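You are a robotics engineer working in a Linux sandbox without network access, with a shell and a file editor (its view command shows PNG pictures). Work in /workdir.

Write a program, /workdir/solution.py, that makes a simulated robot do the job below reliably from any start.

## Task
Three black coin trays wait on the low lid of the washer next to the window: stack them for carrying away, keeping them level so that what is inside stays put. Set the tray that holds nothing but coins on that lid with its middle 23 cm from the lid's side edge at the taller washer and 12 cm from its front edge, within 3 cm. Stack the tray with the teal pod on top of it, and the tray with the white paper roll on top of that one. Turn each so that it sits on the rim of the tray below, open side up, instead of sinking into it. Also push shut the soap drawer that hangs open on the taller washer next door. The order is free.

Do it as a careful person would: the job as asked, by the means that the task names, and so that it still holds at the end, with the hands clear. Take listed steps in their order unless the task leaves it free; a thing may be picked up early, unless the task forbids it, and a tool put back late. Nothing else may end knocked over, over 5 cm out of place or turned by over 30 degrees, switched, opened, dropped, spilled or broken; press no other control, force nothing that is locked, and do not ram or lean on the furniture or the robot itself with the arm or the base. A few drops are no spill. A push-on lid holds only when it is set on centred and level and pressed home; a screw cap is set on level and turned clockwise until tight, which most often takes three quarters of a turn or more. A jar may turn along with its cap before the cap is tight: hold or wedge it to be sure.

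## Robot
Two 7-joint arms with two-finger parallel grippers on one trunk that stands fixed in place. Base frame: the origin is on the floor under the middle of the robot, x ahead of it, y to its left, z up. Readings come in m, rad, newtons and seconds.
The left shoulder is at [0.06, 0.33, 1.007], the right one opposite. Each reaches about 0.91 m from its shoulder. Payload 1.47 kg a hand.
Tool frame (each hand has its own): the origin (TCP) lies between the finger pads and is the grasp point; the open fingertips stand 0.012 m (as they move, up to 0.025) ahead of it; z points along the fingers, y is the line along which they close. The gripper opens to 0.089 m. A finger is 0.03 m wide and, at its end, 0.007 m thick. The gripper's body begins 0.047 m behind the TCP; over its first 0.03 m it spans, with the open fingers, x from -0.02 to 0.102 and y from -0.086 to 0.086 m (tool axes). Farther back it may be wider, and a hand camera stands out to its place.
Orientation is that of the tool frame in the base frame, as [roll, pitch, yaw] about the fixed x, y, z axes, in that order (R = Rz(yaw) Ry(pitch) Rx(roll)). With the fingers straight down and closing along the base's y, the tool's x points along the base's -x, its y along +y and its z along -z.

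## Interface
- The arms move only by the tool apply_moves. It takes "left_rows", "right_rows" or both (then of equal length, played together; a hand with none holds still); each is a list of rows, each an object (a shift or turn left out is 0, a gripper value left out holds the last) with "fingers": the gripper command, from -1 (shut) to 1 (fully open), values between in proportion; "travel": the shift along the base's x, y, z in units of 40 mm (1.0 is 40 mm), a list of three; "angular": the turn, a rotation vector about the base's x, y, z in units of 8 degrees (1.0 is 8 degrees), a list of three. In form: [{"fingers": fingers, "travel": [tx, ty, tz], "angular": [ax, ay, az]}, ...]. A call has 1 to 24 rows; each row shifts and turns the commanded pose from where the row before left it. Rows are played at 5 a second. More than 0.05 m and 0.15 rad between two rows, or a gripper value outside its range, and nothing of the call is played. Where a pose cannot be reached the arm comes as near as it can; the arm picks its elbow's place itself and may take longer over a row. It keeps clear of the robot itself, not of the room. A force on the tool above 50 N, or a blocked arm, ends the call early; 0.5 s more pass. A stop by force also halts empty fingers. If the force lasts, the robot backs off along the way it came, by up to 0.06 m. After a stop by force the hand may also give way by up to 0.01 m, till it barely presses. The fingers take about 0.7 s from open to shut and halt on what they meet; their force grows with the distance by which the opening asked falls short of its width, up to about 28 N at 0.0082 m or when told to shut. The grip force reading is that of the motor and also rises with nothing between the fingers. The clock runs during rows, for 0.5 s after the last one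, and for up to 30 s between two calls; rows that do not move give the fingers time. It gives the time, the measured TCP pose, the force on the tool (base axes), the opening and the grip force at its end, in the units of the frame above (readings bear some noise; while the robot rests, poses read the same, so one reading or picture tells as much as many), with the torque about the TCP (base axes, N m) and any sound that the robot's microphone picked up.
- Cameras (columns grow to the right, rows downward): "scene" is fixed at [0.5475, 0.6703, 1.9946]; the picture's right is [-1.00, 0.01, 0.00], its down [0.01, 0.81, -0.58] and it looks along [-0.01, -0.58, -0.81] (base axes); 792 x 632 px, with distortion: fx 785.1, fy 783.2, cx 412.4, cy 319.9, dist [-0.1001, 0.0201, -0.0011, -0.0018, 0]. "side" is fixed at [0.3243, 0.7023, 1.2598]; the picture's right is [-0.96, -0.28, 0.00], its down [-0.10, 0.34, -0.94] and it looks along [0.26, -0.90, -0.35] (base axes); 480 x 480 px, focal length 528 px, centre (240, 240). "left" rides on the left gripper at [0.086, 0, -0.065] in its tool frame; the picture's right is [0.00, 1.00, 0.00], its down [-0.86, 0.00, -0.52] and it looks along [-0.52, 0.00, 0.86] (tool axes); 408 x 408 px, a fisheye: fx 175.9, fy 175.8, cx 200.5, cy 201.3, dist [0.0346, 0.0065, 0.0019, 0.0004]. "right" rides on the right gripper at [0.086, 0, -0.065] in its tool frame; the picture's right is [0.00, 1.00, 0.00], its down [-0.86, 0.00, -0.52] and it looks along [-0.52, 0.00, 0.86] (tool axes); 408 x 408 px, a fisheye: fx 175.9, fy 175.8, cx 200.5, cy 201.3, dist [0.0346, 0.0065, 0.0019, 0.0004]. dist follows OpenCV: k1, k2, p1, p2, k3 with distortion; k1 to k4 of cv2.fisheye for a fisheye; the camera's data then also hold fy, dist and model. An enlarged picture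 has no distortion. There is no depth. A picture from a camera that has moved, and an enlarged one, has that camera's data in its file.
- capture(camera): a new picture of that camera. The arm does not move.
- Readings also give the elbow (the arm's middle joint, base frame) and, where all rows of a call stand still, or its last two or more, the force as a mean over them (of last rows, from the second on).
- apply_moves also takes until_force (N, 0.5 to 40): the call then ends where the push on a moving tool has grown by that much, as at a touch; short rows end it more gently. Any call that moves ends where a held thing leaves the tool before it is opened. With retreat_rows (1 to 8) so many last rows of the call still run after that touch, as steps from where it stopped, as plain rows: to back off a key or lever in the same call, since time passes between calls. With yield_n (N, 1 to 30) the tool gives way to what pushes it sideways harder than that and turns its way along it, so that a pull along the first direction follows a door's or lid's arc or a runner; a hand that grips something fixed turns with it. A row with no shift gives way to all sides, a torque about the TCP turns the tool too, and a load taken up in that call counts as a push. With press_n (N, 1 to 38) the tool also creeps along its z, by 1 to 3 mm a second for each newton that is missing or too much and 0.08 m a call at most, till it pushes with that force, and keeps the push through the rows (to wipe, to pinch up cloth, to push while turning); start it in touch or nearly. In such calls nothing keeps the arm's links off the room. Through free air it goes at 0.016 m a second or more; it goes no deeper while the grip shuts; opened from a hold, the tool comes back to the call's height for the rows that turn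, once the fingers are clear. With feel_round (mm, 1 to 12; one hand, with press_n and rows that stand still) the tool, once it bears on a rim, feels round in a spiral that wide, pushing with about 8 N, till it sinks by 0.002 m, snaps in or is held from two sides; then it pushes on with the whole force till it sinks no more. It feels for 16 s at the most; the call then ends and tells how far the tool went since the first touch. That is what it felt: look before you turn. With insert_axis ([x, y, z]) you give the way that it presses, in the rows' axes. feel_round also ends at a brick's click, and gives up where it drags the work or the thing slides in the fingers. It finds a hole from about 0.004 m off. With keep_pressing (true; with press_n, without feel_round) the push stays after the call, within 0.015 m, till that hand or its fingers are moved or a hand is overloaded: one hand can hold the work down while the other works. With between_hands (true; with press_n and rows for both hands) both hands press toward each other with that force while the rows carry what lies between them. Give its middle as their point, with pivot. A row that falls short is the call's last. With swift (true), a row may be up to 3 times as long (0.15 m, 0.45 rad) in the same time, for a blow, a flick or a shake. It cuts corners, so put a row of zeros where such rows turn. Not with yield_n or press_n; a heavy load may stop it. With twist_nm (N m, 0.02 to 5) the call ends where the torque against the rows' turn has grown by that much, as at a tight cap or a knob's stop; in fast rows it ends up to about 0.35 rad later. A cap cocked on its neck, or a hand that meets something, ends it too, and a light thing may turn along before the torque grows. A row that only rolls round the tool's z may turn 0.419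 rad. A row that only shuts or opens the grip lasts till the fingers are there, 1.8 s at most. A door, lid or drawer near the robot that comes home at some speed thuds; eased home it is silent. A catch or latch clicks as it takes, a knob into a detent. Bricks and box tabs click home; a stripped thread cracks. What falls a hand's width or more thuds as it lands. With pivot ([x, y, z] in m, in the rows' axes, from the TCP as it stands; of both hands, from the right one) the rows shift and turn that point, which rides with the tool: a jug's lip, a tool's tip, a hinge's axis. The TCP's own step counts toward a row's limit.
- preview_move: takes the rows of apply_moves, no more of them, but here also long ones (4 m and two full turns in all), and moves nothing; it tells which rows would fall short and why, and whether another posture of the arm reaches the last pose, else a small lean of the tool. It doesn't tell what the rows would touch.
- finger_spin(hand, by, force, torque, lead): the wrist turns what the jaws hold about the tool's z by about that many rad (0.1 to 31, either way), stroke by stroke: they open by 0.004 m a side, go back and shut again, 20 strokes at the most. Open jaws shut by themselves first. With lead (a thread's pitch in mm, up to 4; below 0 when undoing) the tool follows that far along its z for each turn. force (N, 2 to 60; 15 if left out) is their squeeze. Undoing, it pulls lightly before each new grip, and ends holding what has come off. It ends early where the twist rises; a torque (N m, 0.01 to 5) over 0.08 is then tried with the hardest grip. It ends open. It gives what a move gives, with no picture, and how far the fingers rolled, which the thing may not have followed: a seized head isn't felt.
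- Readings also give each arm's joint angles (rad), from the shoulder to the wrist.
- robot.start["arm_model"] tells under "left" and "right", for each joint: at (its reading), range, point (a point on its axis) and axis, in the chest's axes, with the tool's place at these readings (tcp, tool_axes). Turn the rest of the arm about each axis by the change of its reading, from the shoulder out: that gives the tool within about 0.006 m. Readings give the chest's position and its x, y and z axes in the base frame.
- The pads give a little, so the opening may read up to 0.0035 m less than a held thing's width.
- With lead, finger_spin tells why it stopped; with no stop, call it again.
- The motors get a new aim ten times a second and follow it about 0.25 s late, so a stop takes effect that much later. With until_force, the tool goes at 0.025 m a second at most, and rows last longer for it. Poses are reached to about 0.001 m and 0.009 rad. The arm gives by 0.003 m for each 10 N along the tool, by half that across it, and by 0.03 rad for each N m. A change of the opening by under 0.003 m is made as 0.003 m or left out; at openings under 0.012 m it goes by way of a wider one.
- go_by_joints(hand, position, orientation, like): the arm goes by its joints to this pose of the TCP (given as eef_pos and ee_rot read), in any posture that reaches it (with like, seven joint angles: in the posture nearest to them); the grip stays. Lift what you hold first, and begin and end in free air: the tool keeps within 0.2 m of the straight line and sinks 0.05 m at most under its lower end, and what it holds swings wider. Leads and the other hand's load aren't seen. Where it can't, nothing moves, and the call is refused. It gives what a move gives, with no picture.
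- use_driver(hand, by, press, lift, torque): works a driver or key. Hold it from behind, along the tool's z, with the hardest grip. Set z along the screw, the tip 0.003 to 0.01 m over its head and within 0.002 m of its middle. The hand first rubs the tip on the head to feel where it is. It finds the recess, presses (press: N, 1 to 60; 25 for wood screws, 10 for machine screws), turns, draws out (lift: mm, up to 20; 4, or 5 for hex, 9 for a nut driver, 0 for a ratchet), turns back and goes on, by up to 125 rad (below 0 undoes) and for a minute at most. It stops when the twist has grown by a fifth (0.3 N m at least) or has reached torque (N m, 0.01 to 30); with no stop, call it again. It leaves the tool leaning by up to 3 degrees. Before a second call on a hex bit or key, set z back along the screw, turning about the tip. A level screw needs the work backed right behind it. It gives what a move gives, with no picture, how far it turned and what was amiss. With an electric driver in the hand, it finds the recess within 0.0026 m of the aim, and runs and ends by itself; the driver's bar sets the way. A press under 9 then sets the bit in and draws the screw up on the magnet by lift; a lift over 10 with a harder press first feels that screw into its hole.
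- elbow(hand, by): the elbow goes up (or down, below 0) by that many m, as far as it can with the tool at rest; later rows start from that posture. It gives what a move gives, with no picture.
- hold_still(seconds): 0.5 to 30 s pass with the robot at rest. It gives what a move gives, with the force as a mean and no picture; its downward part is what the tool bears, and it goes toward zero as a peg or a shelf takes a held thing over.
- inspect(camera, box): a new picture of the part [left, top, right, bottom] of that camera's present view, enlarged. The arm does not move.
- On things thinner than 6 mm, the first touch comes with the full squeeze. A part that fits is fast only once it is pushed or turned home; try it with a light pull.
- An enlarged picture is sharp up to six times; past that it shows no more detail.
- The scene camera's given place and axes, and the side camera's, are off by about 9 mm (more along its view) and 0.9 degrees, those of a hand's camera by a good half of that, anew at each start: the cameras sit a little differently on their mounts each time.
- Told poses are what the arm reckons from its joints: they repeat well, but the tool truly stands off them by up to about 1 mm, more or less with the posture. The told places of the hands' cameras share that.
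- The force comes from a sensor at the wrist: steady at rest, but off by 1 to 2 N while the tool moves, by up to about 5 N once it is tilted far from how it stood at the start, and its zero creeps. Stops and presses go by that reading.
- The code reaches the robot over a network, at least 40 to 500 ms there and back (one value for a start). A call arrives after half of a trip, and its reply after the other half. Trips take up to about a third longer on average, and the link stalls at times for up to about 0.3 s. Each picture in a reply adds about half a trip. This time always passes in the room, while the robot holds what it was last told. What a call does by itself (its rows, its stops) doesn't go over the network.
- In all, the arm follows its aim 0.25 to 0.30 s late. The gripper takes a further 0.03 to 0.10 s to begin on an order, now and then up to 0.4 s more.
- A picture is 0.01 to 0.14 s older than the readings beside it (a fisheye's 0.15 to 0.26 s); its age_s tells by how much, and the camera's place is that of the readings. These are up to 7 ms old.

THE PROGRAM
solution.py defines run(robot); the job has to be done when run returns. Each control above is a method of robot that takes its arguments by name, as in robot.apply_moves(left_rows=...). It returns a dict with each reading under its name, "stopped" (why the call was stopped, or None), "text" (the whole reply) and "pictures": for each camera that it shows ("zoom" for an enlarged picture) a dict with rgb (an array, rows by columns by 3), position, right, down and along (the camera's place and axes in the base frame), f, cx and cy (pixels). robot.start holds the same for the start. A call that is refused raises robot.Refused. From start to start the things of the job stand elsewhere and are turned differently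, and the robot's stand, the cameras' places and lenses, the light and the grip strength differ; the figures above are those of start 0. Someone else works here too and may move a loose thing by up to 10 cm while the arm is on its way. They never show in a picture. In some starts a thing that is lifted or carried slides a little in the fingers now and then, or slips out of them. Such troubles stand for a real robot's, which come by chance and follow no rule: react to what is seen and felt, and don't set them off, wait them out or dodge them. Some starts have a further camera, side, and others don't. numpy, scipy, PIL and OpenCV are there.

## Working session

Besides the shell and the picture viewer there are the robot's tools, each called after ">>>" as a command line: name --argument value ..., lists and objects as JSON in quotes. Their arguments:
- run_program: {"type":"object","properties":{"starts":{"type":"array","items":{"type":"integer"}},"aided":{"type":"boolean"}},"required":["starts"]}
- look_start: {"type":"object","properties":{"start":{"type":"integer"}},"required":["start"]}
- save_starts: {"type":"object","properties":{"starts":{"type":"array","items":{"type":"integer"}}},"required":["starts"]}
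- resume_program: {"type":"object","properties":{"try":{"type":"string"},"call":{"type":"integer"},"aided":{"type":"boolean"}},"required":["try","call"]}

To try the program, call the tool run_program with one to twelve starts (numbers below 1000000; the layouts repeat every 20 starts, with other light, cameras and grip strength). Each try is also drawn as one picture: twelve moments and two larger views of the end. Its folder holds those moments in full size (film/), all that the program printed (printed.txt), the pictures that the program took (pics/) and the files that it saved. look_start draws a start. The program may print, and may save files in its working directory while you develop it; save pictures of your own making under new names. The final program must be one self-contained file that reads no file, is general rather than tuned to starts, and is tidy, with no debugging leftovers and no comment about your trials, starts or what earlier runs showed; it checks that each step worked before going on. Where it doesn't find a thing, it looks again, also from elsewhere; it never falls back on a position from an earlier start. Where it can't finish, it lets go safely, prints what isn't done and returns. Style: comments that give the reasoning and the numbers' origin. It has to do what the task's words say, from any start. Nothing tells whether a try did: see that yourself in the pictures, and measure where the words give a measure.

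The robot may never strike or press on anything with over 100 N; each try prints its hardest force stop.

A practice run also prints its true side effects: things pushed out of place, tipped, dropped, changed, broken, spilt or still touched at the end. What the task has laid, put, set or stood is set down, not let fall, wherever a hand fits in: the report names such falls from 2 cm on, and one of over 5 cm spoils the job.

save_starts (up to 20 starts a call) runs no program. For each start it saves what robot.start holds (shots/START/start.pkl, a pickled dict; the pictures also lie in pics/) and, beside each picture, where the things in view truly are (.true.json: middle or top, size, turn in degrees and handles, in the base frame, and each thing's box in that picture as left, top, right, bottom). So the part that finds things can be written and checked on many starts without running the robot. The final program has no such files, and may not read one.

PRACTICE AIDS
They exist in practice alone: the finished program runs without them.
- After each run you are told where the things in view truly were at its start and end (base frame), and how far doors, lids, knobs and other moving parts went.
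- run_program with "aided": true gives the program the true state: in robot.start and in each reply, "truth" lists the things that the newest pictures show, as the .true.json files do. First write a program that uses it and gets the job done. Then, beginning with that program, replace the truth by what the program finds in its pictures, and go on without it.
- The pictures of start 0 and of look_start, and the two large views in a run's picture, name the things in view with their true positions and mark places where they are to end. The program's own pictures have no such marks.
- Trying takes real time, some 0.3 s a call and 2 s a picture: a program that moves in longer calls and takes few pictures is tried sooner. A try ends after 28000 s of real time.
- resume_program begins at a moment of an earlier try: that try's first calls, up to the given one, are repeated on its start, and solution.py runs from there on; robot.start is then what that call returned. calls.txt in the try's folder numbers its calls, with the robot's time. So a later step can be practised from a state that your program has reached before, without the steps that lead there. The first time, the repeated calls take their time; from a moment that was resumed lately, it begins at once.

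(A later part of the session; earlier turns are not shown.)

>>> run_program --starts '[101,107,111,113,114,115,116,118]' --aided true

```text
start 101: the program ran to its end; ended at 160 s after 88 calls; force stops 0; side effects: none; picture: runs/010_start101/film.png
truly, at the start (base frame, m): washer 1 coin tray middle [0.691, 0.139, 0.933], turned -90.0 degrees; washer 4 lid top [0.69, -0.161, 0.905], turned -90.0 degrees; washer 2 coin tray middle [0.68, -0.17, 0.933], turned -90.0 degrees; washer 3 coin tray middle [0.68, -0.32, 0.933], turned -90.0 degrees; washer 3 soap drawer middle [0.506, 0.257, 0.794], slid to 0.1 (shut 0.0, open 0.15); dollar coin middle [0.638, -0.154, 0.91], turned 17.0 degrees; quarter middle [0.638, -0.186, 0.91], turned -57.0 degrees; quarter middle [0.666, -0.155, 0.91], turned 172.0 degrees; quarter middle [0.666, -0.185, 0.91], turned -70.0 degrees; washer 3 stop key middle [0.557, 0.385, 0.934], slid to -0.0 (shut 0.0, open 0.003); dollar coin middle [0.638, -0.304, 0.91], turned -5.0 degrees; quarter middle [0.694, -0.154, 0.91], turned 147.0 degrees; dollar coin middle [0.694, -0.186, 0.91], turned -36.0 degrees; detergent pod middle [0.71, -0.17, 0.92], turned -90.0 degrees; quarter middle [0.638, -0.336, 0.91], turned 120.0 degrees; ticket roll middle [0.68, -0.32, 0.939], turned -90.0 degrees
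truly, at the end (base frame, m): washer 1 coin tray middle [0.671, -0.051, 0.933], turned -90.0 degrees; washer 4 lid top [0.69, -0.161, 0.905], turned -90.0 degrees; washer 2 coin tray middle [0.674, -0.051, 0.989], turned 0.0 degrees; washer 3 coin tray middle [0.672, -0.05, 1.045], turned -91.0 degrees; washer 3 soap drawer middle [0.606, 0.257, 0.794], slid to -0.0 (shut 0.0, open 0.15); washer 3 cold key middle [0.561, 0.594, 0.959], slid to -0.0 (shut 0.0, open 0.003); washer 3 warm key middle [0.561, 0.628, 0.959], slid to -0.0 (shut 0.0, open 0.003); washer 3 hot key middle [0.561, 0.662, 0.959], slid to -0.0 (shut 0.0, open 0.003); washer 3 quick key middle [0.556, 0.594, 0.927], slid to -0.0 (shut 0.0, open 0.003); washer 3 gentle key middle [0.556, 0.628, 0.927], slid to -0.0 (shut 0.0, open 0.003); washer 3 rinse key middle [0.556, 0.56, 0.927], slid to -0.0 (shut 0.0, open 0.003); washer 3 normal key middle [0.556, 0.662, 0.927], slid to -0.0 (shut 0.0, open 0.003); washer 3 start key middle [0.557, 0.435, 0.934], slid to -0.0 (shut 0.0, open 0.003); sliding window middle [0.164, -0.67, 1.423], slid to 0.0 (shut 0.0, open 0.55); washer 3 stop key middle [0.557, 0.385, 0.934], slid to -0.0 (shut 0.0, open 0.003)
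truly, parts that move: washer 3 soap drawer slides from 0 (shut) to 150 (open) mm: 100 at the start, -0 to 100 on the way, -0 at the end; washer 3 stop key slides from 0 (shut) to 3 (open) mm: -0 at the start, -0 to -0 on the way, -0 at the end; washer 3 cold key slides from 0 (shut) to 3 (open) mm: -0 at the start, -0 to -0 on the way, -0 at the end; washer 3 warm key slides from 0 (shut) to 3 (open) mm: -0 at the start, -0 to -0 on the way, -0 at the end; washer 3 hot key slides from 0 (shut) to 3 (open) mm: -0 at the start, -0 to -0 on the way, -0 at the end; washer 3 quick key slides from 0 (shut) to 3 (open) mm: -0 at the start, -0 to -0 on the way, -0 at the end; washer 3 gentle key slides from 0 (shut) to 3 (open) mm: -0 at the start, -0 to -0 on the way, -0 at the end; washer 3 rinse key slides from 0 (shut) to 3 (open) mm: -0 at the start, -0 to -0 on the way, -0 at the end
Done.

start 107: the program ran to its end; ended at 178 s after 86 calls; force stops 0; side effects: none; picture: runs/010_start107/film.png
truly, at the start (base frame, m): washer 1 coin tray middle [0.692, 0.046, 0.933], turned -90.0 degrees; washer 4 lid top [0.69, -0.211, 0.905], turned -90.0 degrees; washer 2 coin tray middle [0.68, -0.22, 0.933], turned -90.0 degrees; washer 3 coin tray middle [0.68, -0.37, 0.933], turned -90.0 degrees; washer 3 soap drawer middle [0.506, 0.207, 0.794], slid to 0.1 (shut 0.0, open 0.15); washer 3 stop key middle [0.557, 0.335, 0.934], slid to -0.0 (shut 0.0, open 0.003); washer 3 start key middle [0.557, 0.385, 0.934], slid to -0.0 (shut 0.0, open 0.003); dollar coin middle [0.706, 0.03, 0.91], turned 104.0 degrees
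truly, at the end (base frame, m): washer 1 coin tray middle [0.67, -0.102, 0.933], turned -91.0 degrees; washer 4 lid top [0.69, -0.211, 0.905], turned -90.0 degrees; washer 2 coin tray middle [0.67, -0.104, 0.989], turned 0.0 degrees; washer 3 coin tray middle [0.672, -0.102, 1.045], turned -90.0 degrees; washer 3 soap drawer middle [0.606, 0.207, 0.794], slid to -0.0 (shut 0.0, open 0.15); washer 3 hot key middle [0.561, 0.612, 0.959], slid to -0.0 (shut 0.0, open 0.003); washer 3 warm key middle [0.561, 0.578, 0.959], slid to -0.0 (shut 0.0, open 0.003); washer 3 cold key middle [0.561, 0.544, 0.959], slid to -0.0 (shut 0.0, open 0.003); washer 3 normal key middle [0.556, 0.612, 0.927], slid to -0.0 (shut 0.0, open 0.003); washer 3 gentle key middle [0.556, 0.578, 0.927], slid to -0.0 (shut 0.0, open 0.003); washer 3 quick key middle [0.556, 0.544, 0.927], slid to -0.0 (shut 0.0, open 0.003); washer 3 rinse key middle [0.556, 0.51, 0.927], slid to -0.0 (shut 0.0, open 0.003); washer 3 vault lock middle [0.59, 0.725, 0.93], turned to 0.0 degrees (shut 0.0, open 90.0); quarter middle [0.63, -0.118, 1.022], turned 120.0 degrees; washer 3 start key middle [0.557, 0.385, 0.934], slid to -0.0 (shut 0.0, open 0.003)
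truly, parts that move: washer 3 soap drawer slides from 0 (shut) to 150 (open) mm: 100 at the start, -0 to 100 on the way, -0 at the end; washer 3 stop key slides from 0 (shut) to 3 (open) mm: -0 at the start, -0 to -0 on the way, -0 at the end; washer 3 start key slides from 0 (shut) to 3 (open) mm: -0 at the start, -0 to -0 on the way, -0 at the end; washer 3 hot key slides from 0 (shut) to 3 (open) mm: -0 at the start, -0 to -0 on the way, -0 at the end; washer 3 warm key slides from 0 (shut) to 3 (open) mm: -0 at the start, -0 to -0 on the way, -0 at the end; washer 3 cold key slides from 0 (shut) to 3 (open) mm: -0 at the start, -0 to -0 on the way, -0 at the end; washer 3 normal key slides from 0 (shut) to 3 (open) mm: -0 at the start, -0 to -0 on the way, -0 at the end; washer 3 gentle key slides from 0 (shut) to 3 (open) mm: -0 at the start, -0 to -0 on the way, -0 at the end
Done.

start 111: the program ran to its end; ended at 161 s after 87 calls; force stops 0; side effects: none; picture: runs/010_start111/film.png
truly, at the start (base frame, m): washer 1 coin tray middle [0.669, 0.065, 0.933], turned -90.0 degrees; washer 4 lid top [0.69, -0.211, 0.905], turned -90.0 degrees; washer 2 coin tray middle [0.68, -0.22, 0.933], turned -90.0 degrees; washer 3 coin tray middle [0.68, -0.37, 0.933], turned -90.0 degrees; washer 3 soap drawer middle [0.506, 0.207, 0.794], slid to 0.1 (shut 0.0, open 0.15); quarter middle [0.638, -0.236, 0.91], turned -57.0 degrees; quarter middle [0.666, -0.235, 0.91], turned -70.0 degrees; washer 3 stop key middle [0.557, 0.335, 0.934], slid to -0.0 (shut 0.0, open 0.003); dollar coin middle [0.627, 0.08, 0.91], turned -108.0 degrees; quarter middle [0.627, 0.05, 0.91], turned -108.0 degrees; dollar coin middle [0.694, -0.236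, 0.91], turned -36.0 degrees; quarter middle [0.655, 0.049, 0.91], turned 57.0 degrees; detergent pod middle [0.71, -0.22, 0.92], turned -90.0 degrees; washer 3 start key middle [0.557, 0.385, 0.934], slid to -0.0 (shut 0.0, open 0.003); quarter middle [0.638, -0.386, 0.91], turned 120.0 degrees; ticket roll middle [0.68, -0.37, 0.939], turned -90.0 degrees
truly, at the end (base frame, m): washer 1 coin tray middle [0.671, -0.101, 0.933], turned -90.0 degrees; washer 4 lid top [0.69, -0.211, 0.905], turned -90.0 degrees; washer 2 coin tray middle [0.671, -0.103, 0.989], turned 0.0 degrees; washer 3 coin tray middle [0.672, -0.1, 1.045], turned -90.0 degrees; washer 3 soap drawer middle [0.606, 0.207, 0.794], slid to -0.0 (shut 0.0, open 0.15); washer 3 hot key middle [0.561, 0.612, 0.959], slid to -0.0 (shut 0.0, open 0.003); washer 3 warm key middle [0.561, 0.578, 0.959], slid to -0.0 (shut 0.0, open 0.003); washer 3 cold key middle [0.561, 0.544, 0.959], slid to -0.0 (shut 0.0, open 0.003); washer 3 normal key middle [0.556, 0.612, 0.927], slid to -0.0 (shut 0.0, open 0.003); washer 3 gentle key middle [0.556, 0.578, 0.927], slid to -0.0 (shut 0.0, open 0.003); washer 3 quick key middle [0.556, 0.544, 0.927], slid to -0.0 (shut 0.0, open 0.003); washer 3 rinse key middle [0.556, 0.51, 0.927], slid to -0.0 (shut 0.0, open 0.003); washer 3 vault lock middle [0.59, 0.725, 0.93], turned to 0.0 degrees (shut 0.0, open 90.0); washer 3 start key middle [0.557, 0.385, 0.934], slid to -0.0 (shut 0.0, open 0.003); quarter middle [0.63, -0.116, 1.022], turned 120.0 degrees
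truly, parts that move: washer 3 soap drawer slides from 0 (shut) to 150 (open) mm: 100 at the start, 0 to 100 on the way, -0 at the end; washer 3 stop key slides from 0 (shut) to 3 (open) mm: -0 at the start, -0 to -0 on the way, -0 at the end; washer 3 start key slides from 0 (shut) to 3 (open) mm: -0 at the start, -0 to -0 on the way, -0 at the end; washer 3 hot key slides from 0 (shut) to 3 (open) mm: -0 at the start, -0 to -0 on the way, -0 at the end; washer 3 warm key slides from 0 (shut) to 3 (open) mm: -0 at the start, -0 to -0 on the way, -0 at the end; washer 3 cold key slides from 0 (shut) to 3 (open) mm: -0 at the start, -0 to -0 on the way, -0 at the end; washer 3 normal key slides from 0 (shut) to 3 (open) mm: -0 at the start, -0 to -0 on the way, -0 at the end; washer 3 gentle key slides from 0 (shut) to 3 (open) mm: -0 at the start, -0 to -0 on the way, -0 at the end
Done.

start 113: the program ran to its end; ended at 165 s after 88 calls; force stops 0; side effects: none; picture: runs/010_start113/film.png
truly, at the start (base frame, m): washer 1 coin tray middle [0.675, 0.047, 0.933], turned -90.0 degrees; washer 4 lid top [0.69, -0.211, 0.905], turned -90.0 degrees; washer 2 coin tray middle [0.68, -0.22, 0.933], turned -90.0 degrees; washer 3 coin tray middle [0.68, -0.37, 0.933], turned -90.0 degrees; washer 3 soap drawer middle [0.506, 0.207, 0.794], slid to 0.1 (shut 0.0, open 0.15); washer 3 stop key middle [0.557, 0.335, 0.934], slid to -0.0 (shut 0.0, open 0.003); quarter middle [0.638, -0.236, 0.91], turned -57.0 degrees; quarter middle [0.633, 0.032, 0.91], turned -108.0 degrees; washer 3 start key middle [0.557, 0.385, 0.934], slid to -0.0 (shut 0.0, open 0.003); quarter middle [0.666, -0.235, 0.91], turned -70.0 degrees; quarter middle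 [0.661, 0.031, 0.91], turned 57.0 degrees
truly, at the end (base frame, m): washer 1 coin tray middle [0.67, -0.1, 0.933], turned -90.0 degrees; washer 4 lid top [0.69, -0.211, 0.905], turned -90.0 degrees; washer 2 coin tray middle [0.673, -0.097, 0.989], turned 0.0 degrees; washer 3 coin tray middle [0.671, -0.098, 1.045], turned -90.0 degrees; washer 3 soap drawer middle [0.606, 0.207, 0.794], slid to -0.0 (shut 0.0, open 0.15); washer 3 hot key middle [0.561, 0.612, 0.959], slid to -0.0 (shut 0.0, open 0.003); washer 3 warm key middle [0.561, 0.578, 0.959], slid to -0.0 (shut 0.0, open 0.003); washer 3 cold key middle [0.561, 0.544, 0.959], slid to -0.0 (shut 0.0, open 0.003); washer 3 normal key middle [0.556, 0.612, 0.927], slid to -0.0 (shut 0.0, open 0.003); washer 3 gentle key middle [0.556, 0.578, 0.927], slid to -0.0 (shut 0.0, open 0.003); washer 3 quick key middle [0.556, 0.544, 0.927], slid to -0.0 (shut 0.0, open 0.003); washer 3 rinse key middle [0.556, 0.51, 0.927], slid to -0.0 (shut 0.0, open 0.003); washer 3 vault lock middle [0.59, 0.725, 0.93], turned to 0.0 degrees (shut 0.0, open 90.0); quarter middle [0.629, -0.115, 1.022], turned 120.0 degrees; washer 3 start key middle [0.557, 0.385, 0.934], slid to -0.0 (shut 0.0, open 0.003)
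truly, parts that move: washer 3 soap drawer slides from 0 (shut) to 150 (open) mm: 100 at the start, -0 to 100 on the way, -0 at the end; washer 3 stop key slides from 0 (shut) to 3 (open) mm: -0 at the start, -0 to -0 on the way, -0 at the end; washer 3 start key slides from 0 (shut) to 3 (open) mm: -0 at the start, -0 to -0 on the way, -0 at the end; washer 3 hot key slides from 0 (shut) to 3 (open) mm: -0 at the start, -0 to -0 on the way, -0 at the end; washer 3 warm key slides from 0 (shut) to 3 (open) mm: -0 at the start, -0 to -0 on the way, -0 at the end; washer 3 cold key slides from 0 (shut) to 3 (open) mm: -0 at the start, -0 to -0 on the way, -0 at the end; washer 3 normal key slides from 0 (shut) to 3 (open) mm: -0 at the start, -0 to -0 on the way, -0 at the end; washer 3 gentle key slides from 0 (shut) to 3 (open) mm: -0 at the start, -0 to -0 on the way, -0 at the end
Done.

start 114: the program ran to its end; ended at 177 s after 86 calls; force stops 0; side effects: none; picture: runs/010_start114/film.png
truly, at the start (base frame, m): washer 1 coin tray middle [0.663, 0.046, 0.933], turned -90.0 degrees; washer 4 lid top [0.69, -0.211, 0.905], turned -90.0 degrees; washer 2 coin tray middle [0.68, -0.22, 0.933], turned -90.0 degrees; washer 3 coin tray middle [0.68, -0.37, 0.933], turned -90.0 degrees; washer 3 soap drawer middle [0.506, 0.207, 0.794], slid to 0.1 (shut 0.0, open 0.15); quarter middle [0.638, -0.236, 0.91], turned -57.0 degrees; washer 3 stop key middle [0.557, 0.335, 0.934], slid to -0.0 (shut 0.0, open 0.003); quarter middle [0.666, -0.235, 0.91], turned -70.0 degrees; quarter middle [0.677, 0.061, 0.91], turned -80.0 degrees; dollar coin middle [0.677, 0.03, 0.91], turned 104.0 degrees; dollar coin middle [0.694, -0.236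, 0.91], turned -36.0 degrees; detergent pod middle [0.71, -0.22, 0.92], turned -90.0 degrees; washer 3 start key middle [0.557, 0.385, 0.934], slid to -0.0 (shut 0.0, open 0.003); quarter middle [0.638, -0.386, 0.91], turned 120.0 degrees
truly, at the end (base frame, m): washer 1 coin tray middle [0.67, -0.1, 0.933], turned -90.0 degrees; washer 4 lid top [0.69, -0.211, 0.905], turned -90.0 degrees; washer 2 coin tray middle [0.67, -0.1, 0.989], turned -1.0 degrees; washer 3 coin tray middle [0.67, -0.098, 1.045], turned -90.0 degrees; washer 3 soap drawer middle [0.606, 0.207, 0.794], slid to -0.0 (shut 0.0, open 0.15); washer 3 hot key middle [0.561, 0.612, 0.959], slid to -0.0 (shut 0.0, open 0.003); washer 3 warm key middle [0.561, 0.578, 0.959], slid to -0.0 (shut 0.0, open 0.003); washer 3 cold key middle [0.561, 0.544, 0.959], slid to -0.0 (shut 0.0, open 0.003); washer 3 normal key middle [0.556, 0.612, 0.927], slid to -0.0 (shut 0.0, open 0.003); washer 3 gentle key middle [0.556, 0.578, 0.927], slid to -0.0 (shut 0.0, open 0.003); washer 3 quick key middle [0.556, 0.544, 0.927], slid to -0.0 (shut 0.0, open 0.003); washer 3 rinse key middle [0.556, 0.51, 0.927], slid to -0.0 (shut 0.0, open 0.003); washer 3 vault lock middle [0.59, 0.725, 0.93], turned to 0.0 degrees (shut 0.0, open 90.0); quarter middle [0.628, -0.114, 1.022], turned 119.0 degrees; washer 3 start key middle [0.557, 0.385, 0.934], slid to -0.0 (shut 0.0, open 0.003)
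truly, parts that move: washer 3 soap drawer slides from 0 (shut) to 150 (open) mm: 100 at the start, 0 to 100 on the way, -0 at the end; washer 3 stop key slides from 0 (shut) to 3 (open) mm: -0 at the start, -0 to -0 on the way, -0 at the end; washer 3 start key slides from 0 (shut) to 3 (open) mm: -0 at the start, -0 to -0 on the way, -0 at the end; washer 3 hot key slides from 0 (shut) to 3 (open) mm: -0 at the start, -0 to -0 on the way, -0 at the end; washer 3 warm key slides from 0 (shut) to 3 (open) mm: -0 at the start, -0 to -0 on the way, -0 at the end; washer 3 cold key slides from 0 (shut) to 3 (open) mm: -0 at the start, -0 to -0 on the way, -0 at the end; washer 3 normal key slides from 0 (shut) to 3 (open) mm: -0 at the start, -0 to -0 on the way, -0 at the end; washer 3 gentle key slides from 0 (shut) to 3 (open) mm: -0 at the start, -0 to -0 on the way, -0 at the end
Done.

start 115: the program ran to its end; ended at 159 s after 86 calls; force stops 0; side effects: none; picture: runs/010_start115/film.png
truly, at the start (base frame, m): washer 1 coin tray middle [0.501, -0.448, 0.933], turned -135.0 degrees; washer 4 lid top [0.339, -0.637, 0.905], turned -135.0 degrees; washer 2 coin tray middle [0.325, -0.636, 0.933], turned -135.0 degrees; washer 3 coin tray middle [0.219, -0.742, 0.933], turned -135.0 degrees; washer 3 soap drawer middle [0.505, -0.211, 0.794], slid to 0.1 (shut 0.0, open 0.15); quarter middle [0.461, -0.429, 0.91], turned -153.0 degrees; quarter middle [0.479, -0.45, 0.91], turned 12.0 degrees; quarter middle [0.502, -0.427, 0.91], turned 17.0 degrees; dollar coin middle [0.499, -0.469, 0.91], turned 59.0 degrees; quarter middle [0.522, -0.447, 0.91], turned -125.0 degrees; quarter middle [0.326, -0.616, 0.91], turned 127.0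 degrees; quarter middle [0.284, -0.618, 0.91], turned -102.0 degrees; washer 3 stop key middle [0.631, -0.157, 0.934], slid to -0.0 (shut 0.0, open 0.003); quarter middle [0.347, -0.635, 0.91], turned 102.0 degrees; quarter middle [0.305, -0.637, 0.91], turned -115.0 degrees; washer 4 cold key middle [0.598, -0.606, 0.996], slid to -0.0 (shut 0.0, open 0.003)
truly, at the end (base frame, m): washer 1 coin tray middle [0.403, -0.546, 0.933], turned -135.0 degrees; washer 4 lid top [0.339, -0.637, 0.905], turned -135.0 degrees; washer 2 coin tray middle [0.404, -0.548, 0.989], turned 136.0 degrees; washer 3 coin tray middle [0.404, -0.545, 1.045], turned -134.0 degrees; washer 3 soap drawer middle [0.575, -0.282, 0.794], slid to -0.0 (shut 0.0, open 0.15); quarter middle [0.363, -0.527, 1.022], turned 76.0 degrees; ticket roll middle [0.405, -0.544, 1.051], turned -133.0 degrees; quarter middle [0.422, -0.507, 0.966], turned 169.0 degrees; quarter middle [0.404, -0.528, 0.966], turned 156.0 degrees; quarter middle [0.424, -0.585, 1.022], turned -150.0 degrees; detergent pod middle [0.384, -0.57, 0.976], turned 136.0 degrees; dollar coin middle [0.445, -0.529, 0.966], turned -117.0 degrees; quarter middle [0.425, -0.549, 0.966], turned 38.0 degrees; dollar coin middle [0.384, -0.505, 0.91], turned -152.0 degrees; quarter middle [0.363, -0.526, 0.91], turned -153.0 degrees; quarter middle [0.404, -0.524, 0.91], turned 18.0 degrees
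truly, parts that move: washer 3 soap drawer slides from 0 (shut) to 150 (open) mm: 100 at the start, 0 to 100 on the way, -0 at the end; washer 3 stop key slides from 0 (shut) to 3 (open) mm: -0 at the start, -0 to -0 on the way, -0 at the end; washer 4 cold key slides from 0 (shut) to 3 (open) mm: -0 at the start, -0 to -0 on the way, -0 at the end; washer 4 warm key slides from 0 (shut) to 3 (open) mm: -0 at the start, -0 to -0 on the way, -0 at the end; washer 4 hot key slides from 0 (shut) to 3 (open) mm: -0 at the start, -0 to -0 on the way, -0 at the end; washer 4 soap drawer slides from 0 (shut) to 150 (open) mm: 0 at the start, 0 to 0 on the way, 0 at the end; washer 3 start key slides from 0 (shut) to 3 (open) mm: -0 at the start, -0 to -0 on the way, -0 at the end; washer 3 rinse key slides from 0 (shut) to 3 (open) mm: -0 at the start, -0 to -0 on the way, -0 at the end
Done.

start 116: the program ran to its end; ended at 179 s after 86 calls; force stops 0; side effects: none; picture: runs/010_start116/film.png
truly, at the start (base frame, m): washer 1 coin tray middle [0.711, 0.15, 0.933], turned -90.0 degrees; washer 4 lid top [0.74, -0.111, 0.905], turned -90.0 degrees; washer 2 coin tray middle [0.73, -0.12, 0.933], turned -90.0 degrees; washer 3 coin tray middle [0.73, -0.27, 0.933], turned -90.0 degrees; washer 3 soap drawer middle [0.556, 0.307, 0.794], slid to 0.1 (shut 0.0, open 0.15)
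truly, at the end (base frame, m): washer 1 coin tray middle [0.72, -0.001, 0.933], turned -110.0 degrees; washer 4 lid top [0.74, -0.111, 0.905], turned -90.0 degrees; washer 2 coin tray middle [0.719, -0.001, 0.989], turned -21.0 degrees; washer 3 coin tray middle [0.721, 0.0, 1.045], turned -111.0 degrees; washer 3 soap drawer middle [0.656, 0.307, 0.794], slid to -0.0 (shut 0.0, open 0.15); sliding window middle [0.214, -0.62, 1.423], slid to 0.0 (shut 0.0, open 0.55); washer 3 cold key middle [0.611, 0.644, 0.959], slid to -0.0 (shut 0.0, open 0.003); washer 3 warm key middle [0.611, 0.678, 0.959], slid to -0.0 (shut 0.0, open 0.003); washer 3 hot key middle [0.611, 0.712, 0.959], slid to -0.0 (shut 0.0, open 0.003); washer 3 rinse key middle [0.606, 0.61, 0.927], slid to -0.0 (shut 0.0, open 0.003); washer 3 quick key middle [0.606, 0.644, 0.927], slid to -0.0 (shut 0.0, open 0.003); washer 3 gentle key middle [0.606, 0.678, 0.927], slid to -0.0 (shut 0.0, open 0.003); washer 3 start key middle [0.607, 0.485, 0.934], slid to -0.0 (shut 0.0, open 0.003); washer 3 normal key middle [0.606, 0.712, 0.927], slid to -0.0 (shut 0.0, open 0.003); washer 3 stop key middle [0.607, 0.435, 0.934], slid to -0.0 (shut 0.0, open 0.003)
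truly, parts that move: washer 3 soap drawer slides from 0 (shut) to 150 (open) mm: 100 at the start, 0 to 100 on the way, -0 at the end; washer 3 cold key slides from 0 (shut) to 3 (open) mm: -0 at the start, -0 to -0 on the way, -0 at the end; washer 3 warm key slides from 0 (shut) to 3 (open) mm: -0 at the start, -0 to -0 on the way, -0 at the end; washer 3 hot key slides from 0 (shut) to 3 (open) mm: -0 at the start, -0 to -0 on the way, -0 at the end; washer 3 rinse key slides from 0 (shut) to 3 (open) mm: -0 at the start, -0 to -0 on the way, -0 at the end; washer 3 quick key slides from 0 (shut) to 3 (open) mm: -0 at the start, -0 to -0 on the way, -0 at the end; washer 3 gentle key slides from 0 (shut) to 3 (open) mm: -0 at the start, -0 to -0 on the way, -0 at the end; washer 3 start key slides from 0 (shut) to 3 (open) mm: -0 at the start, -0 to -0 on the way, -0 at the end
Done.

start 118: the program ran to its end; ended at 154 s after 87 calls; force stops 0; side effects: none; picture: runs/010_start118/film.png
truly, at the start (base frame, m): washer 1 coin tray middle [0.713, 0.144, 0.933], turned -90.0 degrees; washer 4 lid top [0.74, -0.111, 0.905], turned -90.0 degrees; washer 2 coin tray middle [0.73, -0.12, 0.933], turned -90.0 degrees; washer 3 coin tray middle [0.73, -0.27, 0.933], turned -90.0 degrees; washer 3 soap drawer middle [0.556, 0.307, 0.794], slid to 0.1 (shut 0.0, open 0.15); washer 3 stop key middle [0.607, 0.435, 0.934], slid to -0.0 (shut 0.0, open 0.003); quarter middle [0.699, 0.16, 0.91], turned 62.0 degrees; quarter middle [0.699, 0.128, 0.91], turned 57.0 degrees; washer 3 start key middle [0.607, 0.485, 0.934], slid to -0.0 (shut 0.0, open 0.003)
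truly, at the end (base frame, m): washer 1 coin tray middle [0.72, -0.001, 0.933], turned -110.0 degrees; washer 4 lid top [0.74, -0.111, 0.905], turned -90.0 degrees; washer 2 coin tray middle [0.718, -0.002, 0.989], turned -20.0 degrees; washer 3 coin tray middle [0.719, 0.0, 1.045], turned -109.0 degrees; washer 3 soap drawer middle [0.656, 0.307, 0.794], slid to -0.0 (shut 0.0, open 0.15); sliding window middle [0.214, -0.62, 1.423], slid to 0.0 (shut 0.0, open 0.55); washer 3 cold key middle [0.611, 0.644, 0.959], slid to -0.0 (shut 0.0, open 0.003); washer 3 warm key middle [0.611, 0.678, 0.959], slid to -0.0 (shut 0.0, open 0.003); washer 3 hot key middle [0.611, 0.712, 0.959], slid to -0.0 (shut 0.0, open 0.003); washer 3 rinse key middle [0.606, 0.61, 0.927], slid to -0.0 (shut 0.0, open 0.003); washer 3 quick key middle [0.606, 0.644, 0.927], slid to -0.0 (shut 0.0, open 0.003); washer 3 gentle key middle [0.606, 0.678, 0.927], slid to -0.0 (shut 0.0, open 0.003); washer 3 start key middle [0.607, 0.485, 0.934], slid to -0.0 (shut 0.0, open 0.003); washer 3 normal key middle [0.606, 0.712, 0.927], slid to -0.0 (shut 0.0, open 0.003); washer 3 stop key middle [0.607, 0.435, 0.934], slid to -0.0 (shut 0.0, open 0.003)
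truly, parts that move: washer 3 soap drawer slides from 0 (shut) to 150 (open) mm: 100 at the start, -0 to 100 on the way, -0 at the end; washer 3 stop key slides from 0 (shut) to 3 (open) mm: -0 at the start, -0 to -0 on the way, -0 at the end; washer 3 start key slides from 0 (shut) to 3 (open) mm: -0 at the start, -0 to -0 on the way, -0 at the end; washer 3 cold key slides from 0 (shut) to 3 (open) mm: -0 at the start, -0 to -0 on the way, -0 at the end; washer 3 warm key slides from 0 (shut) to 3 (open) mm: -0 at the start, -0 to -0 on the way, -0 at the end; washer 3 hot key slides from 0 (shut) to 3 (open) mm: -0 at the start, -0 to -0 on the way, -0 at the end; washer 3 rinse key slides from 0 (shut) to 3 (open) mm: -0 at the start, -0 to -0 on the way, -0 at the end; washer 3 quick key slides from 0 (shut) to 3 (open) mm: -0 at the start, -0 to -0 on the way, -0 at the end
Done.
```

```bash
cd /workdir && ls && ls dev && wc -l dev/p_*.py && cat dev/p_geom.py dev/p_arm.py
```

```text
dev
pics
runs
shots
solution.py
start0
al.py
build.sh
cal1.py
cal2.py
cal3.py
ed.py
lib0.py
m0.png
m1.npy
m1.png
m2.png
m3.png
mont.py
mounts.pkl
off.py
p_arm.py
p_geom.py
p_plan.py
p_see.py
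p_task.py
rec.py
rect.py
rect2.py
rect3.py
rect4.py
shape.py
stray.py
t1.py
test_p.py
test_s.py
test_s2.py
test_w.py
truth.py
v1.py
vis0.py
   96 dev/p_arm.py
  149 dev/p_geom.py
  196 dev/p_plan.py
  329 dev/p_see.py
  312 dev/p_task.py
 1082 total
import functools
import itertools
from collections import namedtuple

import cv2
import numpy as np
from scipy.ndimage import map_coordinates
from scipy.optimize import least_squares
from scipy.spatial import ConvexHull
from scipy.spatial.transform import Rotation

HANDS = ("right", "left")
UP = np.array([0.0, 0.0, 1.0])
DEG = np.pi / 180

# ---------------------------------------------------------------------------
# Shapes (m), measured in rectified pictures. The washer frame has its origin
# on the floor under the low lid's front corner at the taller washer; x points
# into the washer and y toward the taller one. Where that frame lies is found
# anew in each run.
# ---------------------------------------------------------------------------
LID_Z, LID_DEPTH, LID_WIDTH = 0.905, 0.29, 0.68
GOAL = np.array([0.12, -0.23, LID_Z])  # from the task's words

FURNITURE = np.array([  # boxes as (low corner, high corner)
    [[0.000, -LID_WIDTH, 0.0], [0.8, 0.000, LID_Z]],  # low washer
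    [[0.285, -LID_WIDTH, 0.0], [0.8, 0.000, 1.155]],  # its console with the keys
    [[-0.070, -0.600, 0.0], [0.0, -0.080, 0.820]],    # its door
    [[0.000, 0.008, 0.0], [0.8, 2.000, 1.120]],       # the taller washers
    [[-0.070, 0.120, 0.0], [0.0, 2.000, 0.720]],      # their doors, widest part
    [[-0.070, 0.190, 0.0], [0.0, 2.000, 0.830]],      # their doors, top part
    [[-2.000, -1.500, 0.0], [0.8, -0.720, 2.500]],    # the window
])
DRAWER_HOME = -0.055  # x of the TCP whose closed fingertips touch the shut drawer's ledge

TRAY_HALF = np.array([0.062, 0.038])  # outer half length and half width at the rim
TRAY_H, TRAY_WALL = 0.056, 0.003
ORDER = ("coins", "pod", "roll")  # bottom to top
# What a finger inside a tray has to keep off, as a box in the tray's frame:
# coins and pod may lie anywhere on the floor, the roll stands near the middle.
CONTENTS = {"coins": np.array([[-0.058, -0.034, 0], [0.058, 0.034, 0.010]]),
            "pod": np.array([[-0.058, -0.034, 0], [0.058, 0.034, 0.026]]),
            "roll": np.array([[-0.032, -0.030, 0], [0.032, 0.030, 0.063]])}
TRAY_BOX = np.array([[*-TRAY_HALF, 0], [*TRAY_HALF, TRAY_H]])

FULL_OPEN = 0.089


class CannotFinish(Exception):
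    """A step can't be done, or can't be done safely."""


class Frame:
    """A rigid placement: origin p and axes R (columns) in its parent frame."""

    def __init__(self, p, R):
        self.p, self.R = np.asarray(p, float), np.asarray(R, float)

    @staticmethod
    def level(p, yaw):
        c, s = np.cos(yaw), np.sin(yaw)
        return Frame(p, [[c, -s, 0], [s, c, 0], [0, 0, 1]])

    @property
    def yaw(self):
        return np.arctan2(self.R[1, 0], self.R[0, 0])

    @property
    def tilt(self):
        return np.arccos(np.clip(self.R[2, 2], -1, 1))

    def out(self, points):
        return np.asarray(points) @ self.R.T + self.p

    def into(self, points):
        return (np.asarray(points) - self.p) @ self.R

    def inverse(self):
        return Frame(-self.p @ self.R, self.R.T)

    def __matmul__(self, other):
        return Frame(self.out(other.p), self.R @ other.R)

    def shifted(self, by):
        return Frame(self.p + by, self.R)

    def nudged(self, d):
        """Moved by d[:3] and turned by the rotation vector d[3:], in its own axes."""
        return self @ Frame(d[:3], cv2.Rodrigues(np.asarray(d[3:], float))[0])


def wrap(angle, period=2 * np.pi):
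    return (angle + period / 2) % period - period / 2


def flat_distance(a, b):
    return np.linalg.norm((a.p - b.p)[:2])


def level_of(tray):
    """0 for a tray on the lid, 1 for one on top of that, and so on."""
    return round((tray.p[2] - LID_Z) / TRAY_H)


def tool_pose(p, yaw, lean):
    """The tool pointing down, leaning toward the heading yaw, its camera on the
    far side. There the camera looks straight down at a lean of 31 degrees, and
    the last joint is near the middle of its range."""
    return Frame(p, Rotation.from_euler("ZY", [yaw, -lean]).as_matrix()
                 @ np.diag([1.0, -1.0, -1.0]))


def box_distance(points, box):
    """Signed distance of each point from an axis-aligned box."""
    d = np.maximum(box[0] - points, points - box[1])
    return np.linalg.norm(np.maximum(d, 0), axis=-1) + np.minimum(d.max(-1), 0)


def box_points(low, high, step=0.02):
    """Points over the surface of a box."""
    axes = [np.linspace(a, b, int(np.ceil(abs(b - a) / step)) + 1) for a, b in zip(low, high)]
    grid = np.array(list(itertools.product(*axes)))
    return grid[((grid == low) | (grid == high)).any(1)]


def hand_parts(opening):
    """The hand as convex parts in the tool frame: (fingers, everything else).
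    Measured in one hand's pictures of the other. The linkage brings the tips
    forward and the knuckles inward as it shuts."""
    at = [0.0, 0.026, 0.076, FULL_OPEN]
    tip = np.interp(opening, at, [0.025, 0.025, 0.017, 0.013])
    knuckle = [np.interp(opening, at, [0.052, 0.063, 0.082, 0.086]),
               np.interp(opening, at, [-0.036, -0.044, -0.060, -0.068])]
    fingers, rest = [], []
    for side in (1, -1):
        mirror = np.array([1, side, 1])
        fingers.append(box_points([-0.016, opening / 2, tip - 0.05],
                                  [0.016, opening / 2 + 0.012, tip], 0.013) * mirror)
        link = np.linspace([opening / 2 + 0.012, tip - 0.041], knuckle, 4)
        link = np.vstack([link, [0.05, knuckle[1] - 0.02]])
        rest.append(np.array([[x, y, z] for x in (-0.008, 0.008) for y, z in link]) * mirror)
    body = box_points([-1, -0.052, -0.155], [1, 0.052, -0.047], 0.027)
    body = body[np.isin(np.round(body[:, 0], 6), [-1, 1]) | (abs(body[:, 0]) < 0.014)]
    body[:, 0] *= np.interp(body[:, 2], [-0.155, -0.047], [0.038, 0.025])
    rest += [body,
             box_points([-0.058, -0.018, -0.12], [-0.036, 0.018, -0.083]),    # box on its back
             box_points([0.075, -0.014, -0.098], [0.108, 0.014, -0.062]),     # camera
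             box_points([-0.04, -0.053, -0.30], [0.04, 0.053, -0.155], 0.04)]  # flange and wrist
    return fingers, rest


# ---------------------------------------------------------------------------
# Moving an arm
# ---------------------------------------------------------------------------
class Arm:
    """One arm: its readings, its reach and straight moves of its tool."""

    # From the arm model: the sixth joint lies this far behind the TCP and off
    # the tool's axis. Upper arm and forearm stretch to 0.649 m; the span keeps
    # off that end and off the folded elbow.
    WRIST_BACK, WRIST_OFF, SPAN = 0.247, 0.076, (0.22, 0.637)

    def __init__(self, robot, name):
        self.robot, self.name, self.reading = robot, name, robot.start
        model = robot.start["arm_model"][name]
        chest = Frame(robot.start["chest position"], np.array(robot.start["chest axes"]).T)
        self.shoulder = chest.out(model["point"][0])
        self.last_joint_sense = np.sign(np.dot(model["axis"][6], np.array(model["tool_axes"])[2]))

    @property
    def pose(self):
        return Frame(self.reading[self.name + "_eef_pos"],
                     Rotation.from_euler("xyz", self.reading[self.name + "_ee_rot"]).as_matrix())

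    @property
    def opening(self):
        return self.reading[self.name + "_gripper_width"]

    @property
    def force(self):
        return np.array(self.reading[self.name + "_wrist_force"])

    def holds(self, width):
        """The pads give, so a thing reads up to 3.5 mm thinner than it is, but not as nothing."""
        return max(width - 0.004, 0.001) < self.opening < width + 0.004

    def heading_off(self, pose):
        """The tool's heading, counted from the direction away from the shoulder."""
        away = pose.p - self.shoulder
        return wrap(np.arctan2(pose.R[0, 1], -pose.R[1, 1]) - np.arctan2(away[1], away[0]))

    def span(self, pose):
        """How far the arm has to stretch from its shoulder to its sixth joint."""
        d = pose.into(self.shoulder) + [0, 0, self.WRIST_BACK]
        return np.hypot(np.hypot(d[0], d[1]) - self.WRIST_OFF, d[2])

    def reaches(self, pose):
        return (self.SPAN[0] < self.span(pose) < self.SPAN[1]
                and abs(self.heading_off(pose)) < 135 * DEG)

    @staticmethod
    def between(a, b, fractions):
        turn = Rotation.from_matrix(b.R @ a.R.T).as_rotvec()
        return [Frame(a.p + f * (b.p - a.p), cv2.Rodrigues(f * turn)[0] @ a.R) for f in fractions]

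    @staticmethod
    def apart(a, b):
        return np.linalg.norm(b.p - a.p), Rotation.from_matrix(b.R @ a.R.T).magnitude()

    @staticmethod
    def rows(poses):
        """The interface's rows (units of 40 mm and 8 degrees) through these poses."""
        return [{"travel": ((b.p - a.p) / 0.04).tolist(),
                 "angular": (Rotation.from_matrix(b.R @ a.R.T).as_rotvec() / (8 * DEG)).tolist()}
                for a, b in zip(poses, poses[1:])]

    def play(self, rows, **options):
        """Plays rows; gives the reason if they were stopped early."""
        for first in range(0, len(rows), 24):
            self.reading = self.robot.apply_moves(**{self.name + "_rows": rows[first:first + 24]},
                                                  **options)
            if self.reading["stopped"]:
                return self.reading["stopped"]
        return None

    def would_reach(self, poses):
        reply = self.robot.preview_move(**{self.name + "_rows": self.rows([self.pose] + poses)})
        return "fall short" not in reply["text"]

    def move(self, goal, step=0.04, turn=0.13, **options):
        """A straight move with a soft start and end; step (m) and turn (rad) are the
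        most in one row. Two still rows let the lagging arm settle for a picture."""
        far, angle = self.apart(self.pose, goal)
        count = int(np.ceil(max(far / step, angle / turn) + 1.5))
        speeds = np.minimum(np.minimum(np.arange(count) + 1, count - np.arange(count)) / 2, 1)
        poses = self.between(self.pose, goal, np.r_[0, np.cumsum(speeds) / speeds.sum()])
        return self.play(self.rows(poses) + [{}] * 2, **options)

    def feel(self, by, step, force):
        """Creeps by this shift till the push has grown by force; true if it did."""
        count = int(np.ceil(np.linalg.norm(by) / step))
        return self.play([{"travel": (by / count / 0.04).tolist()}] * count, until_force=force)

    def set_fingers(self, opening):
        self.play([{"fingers": float(np.clip(2 * opening / FULL_OPEN - 1, -1, 1))}] * 3)
```

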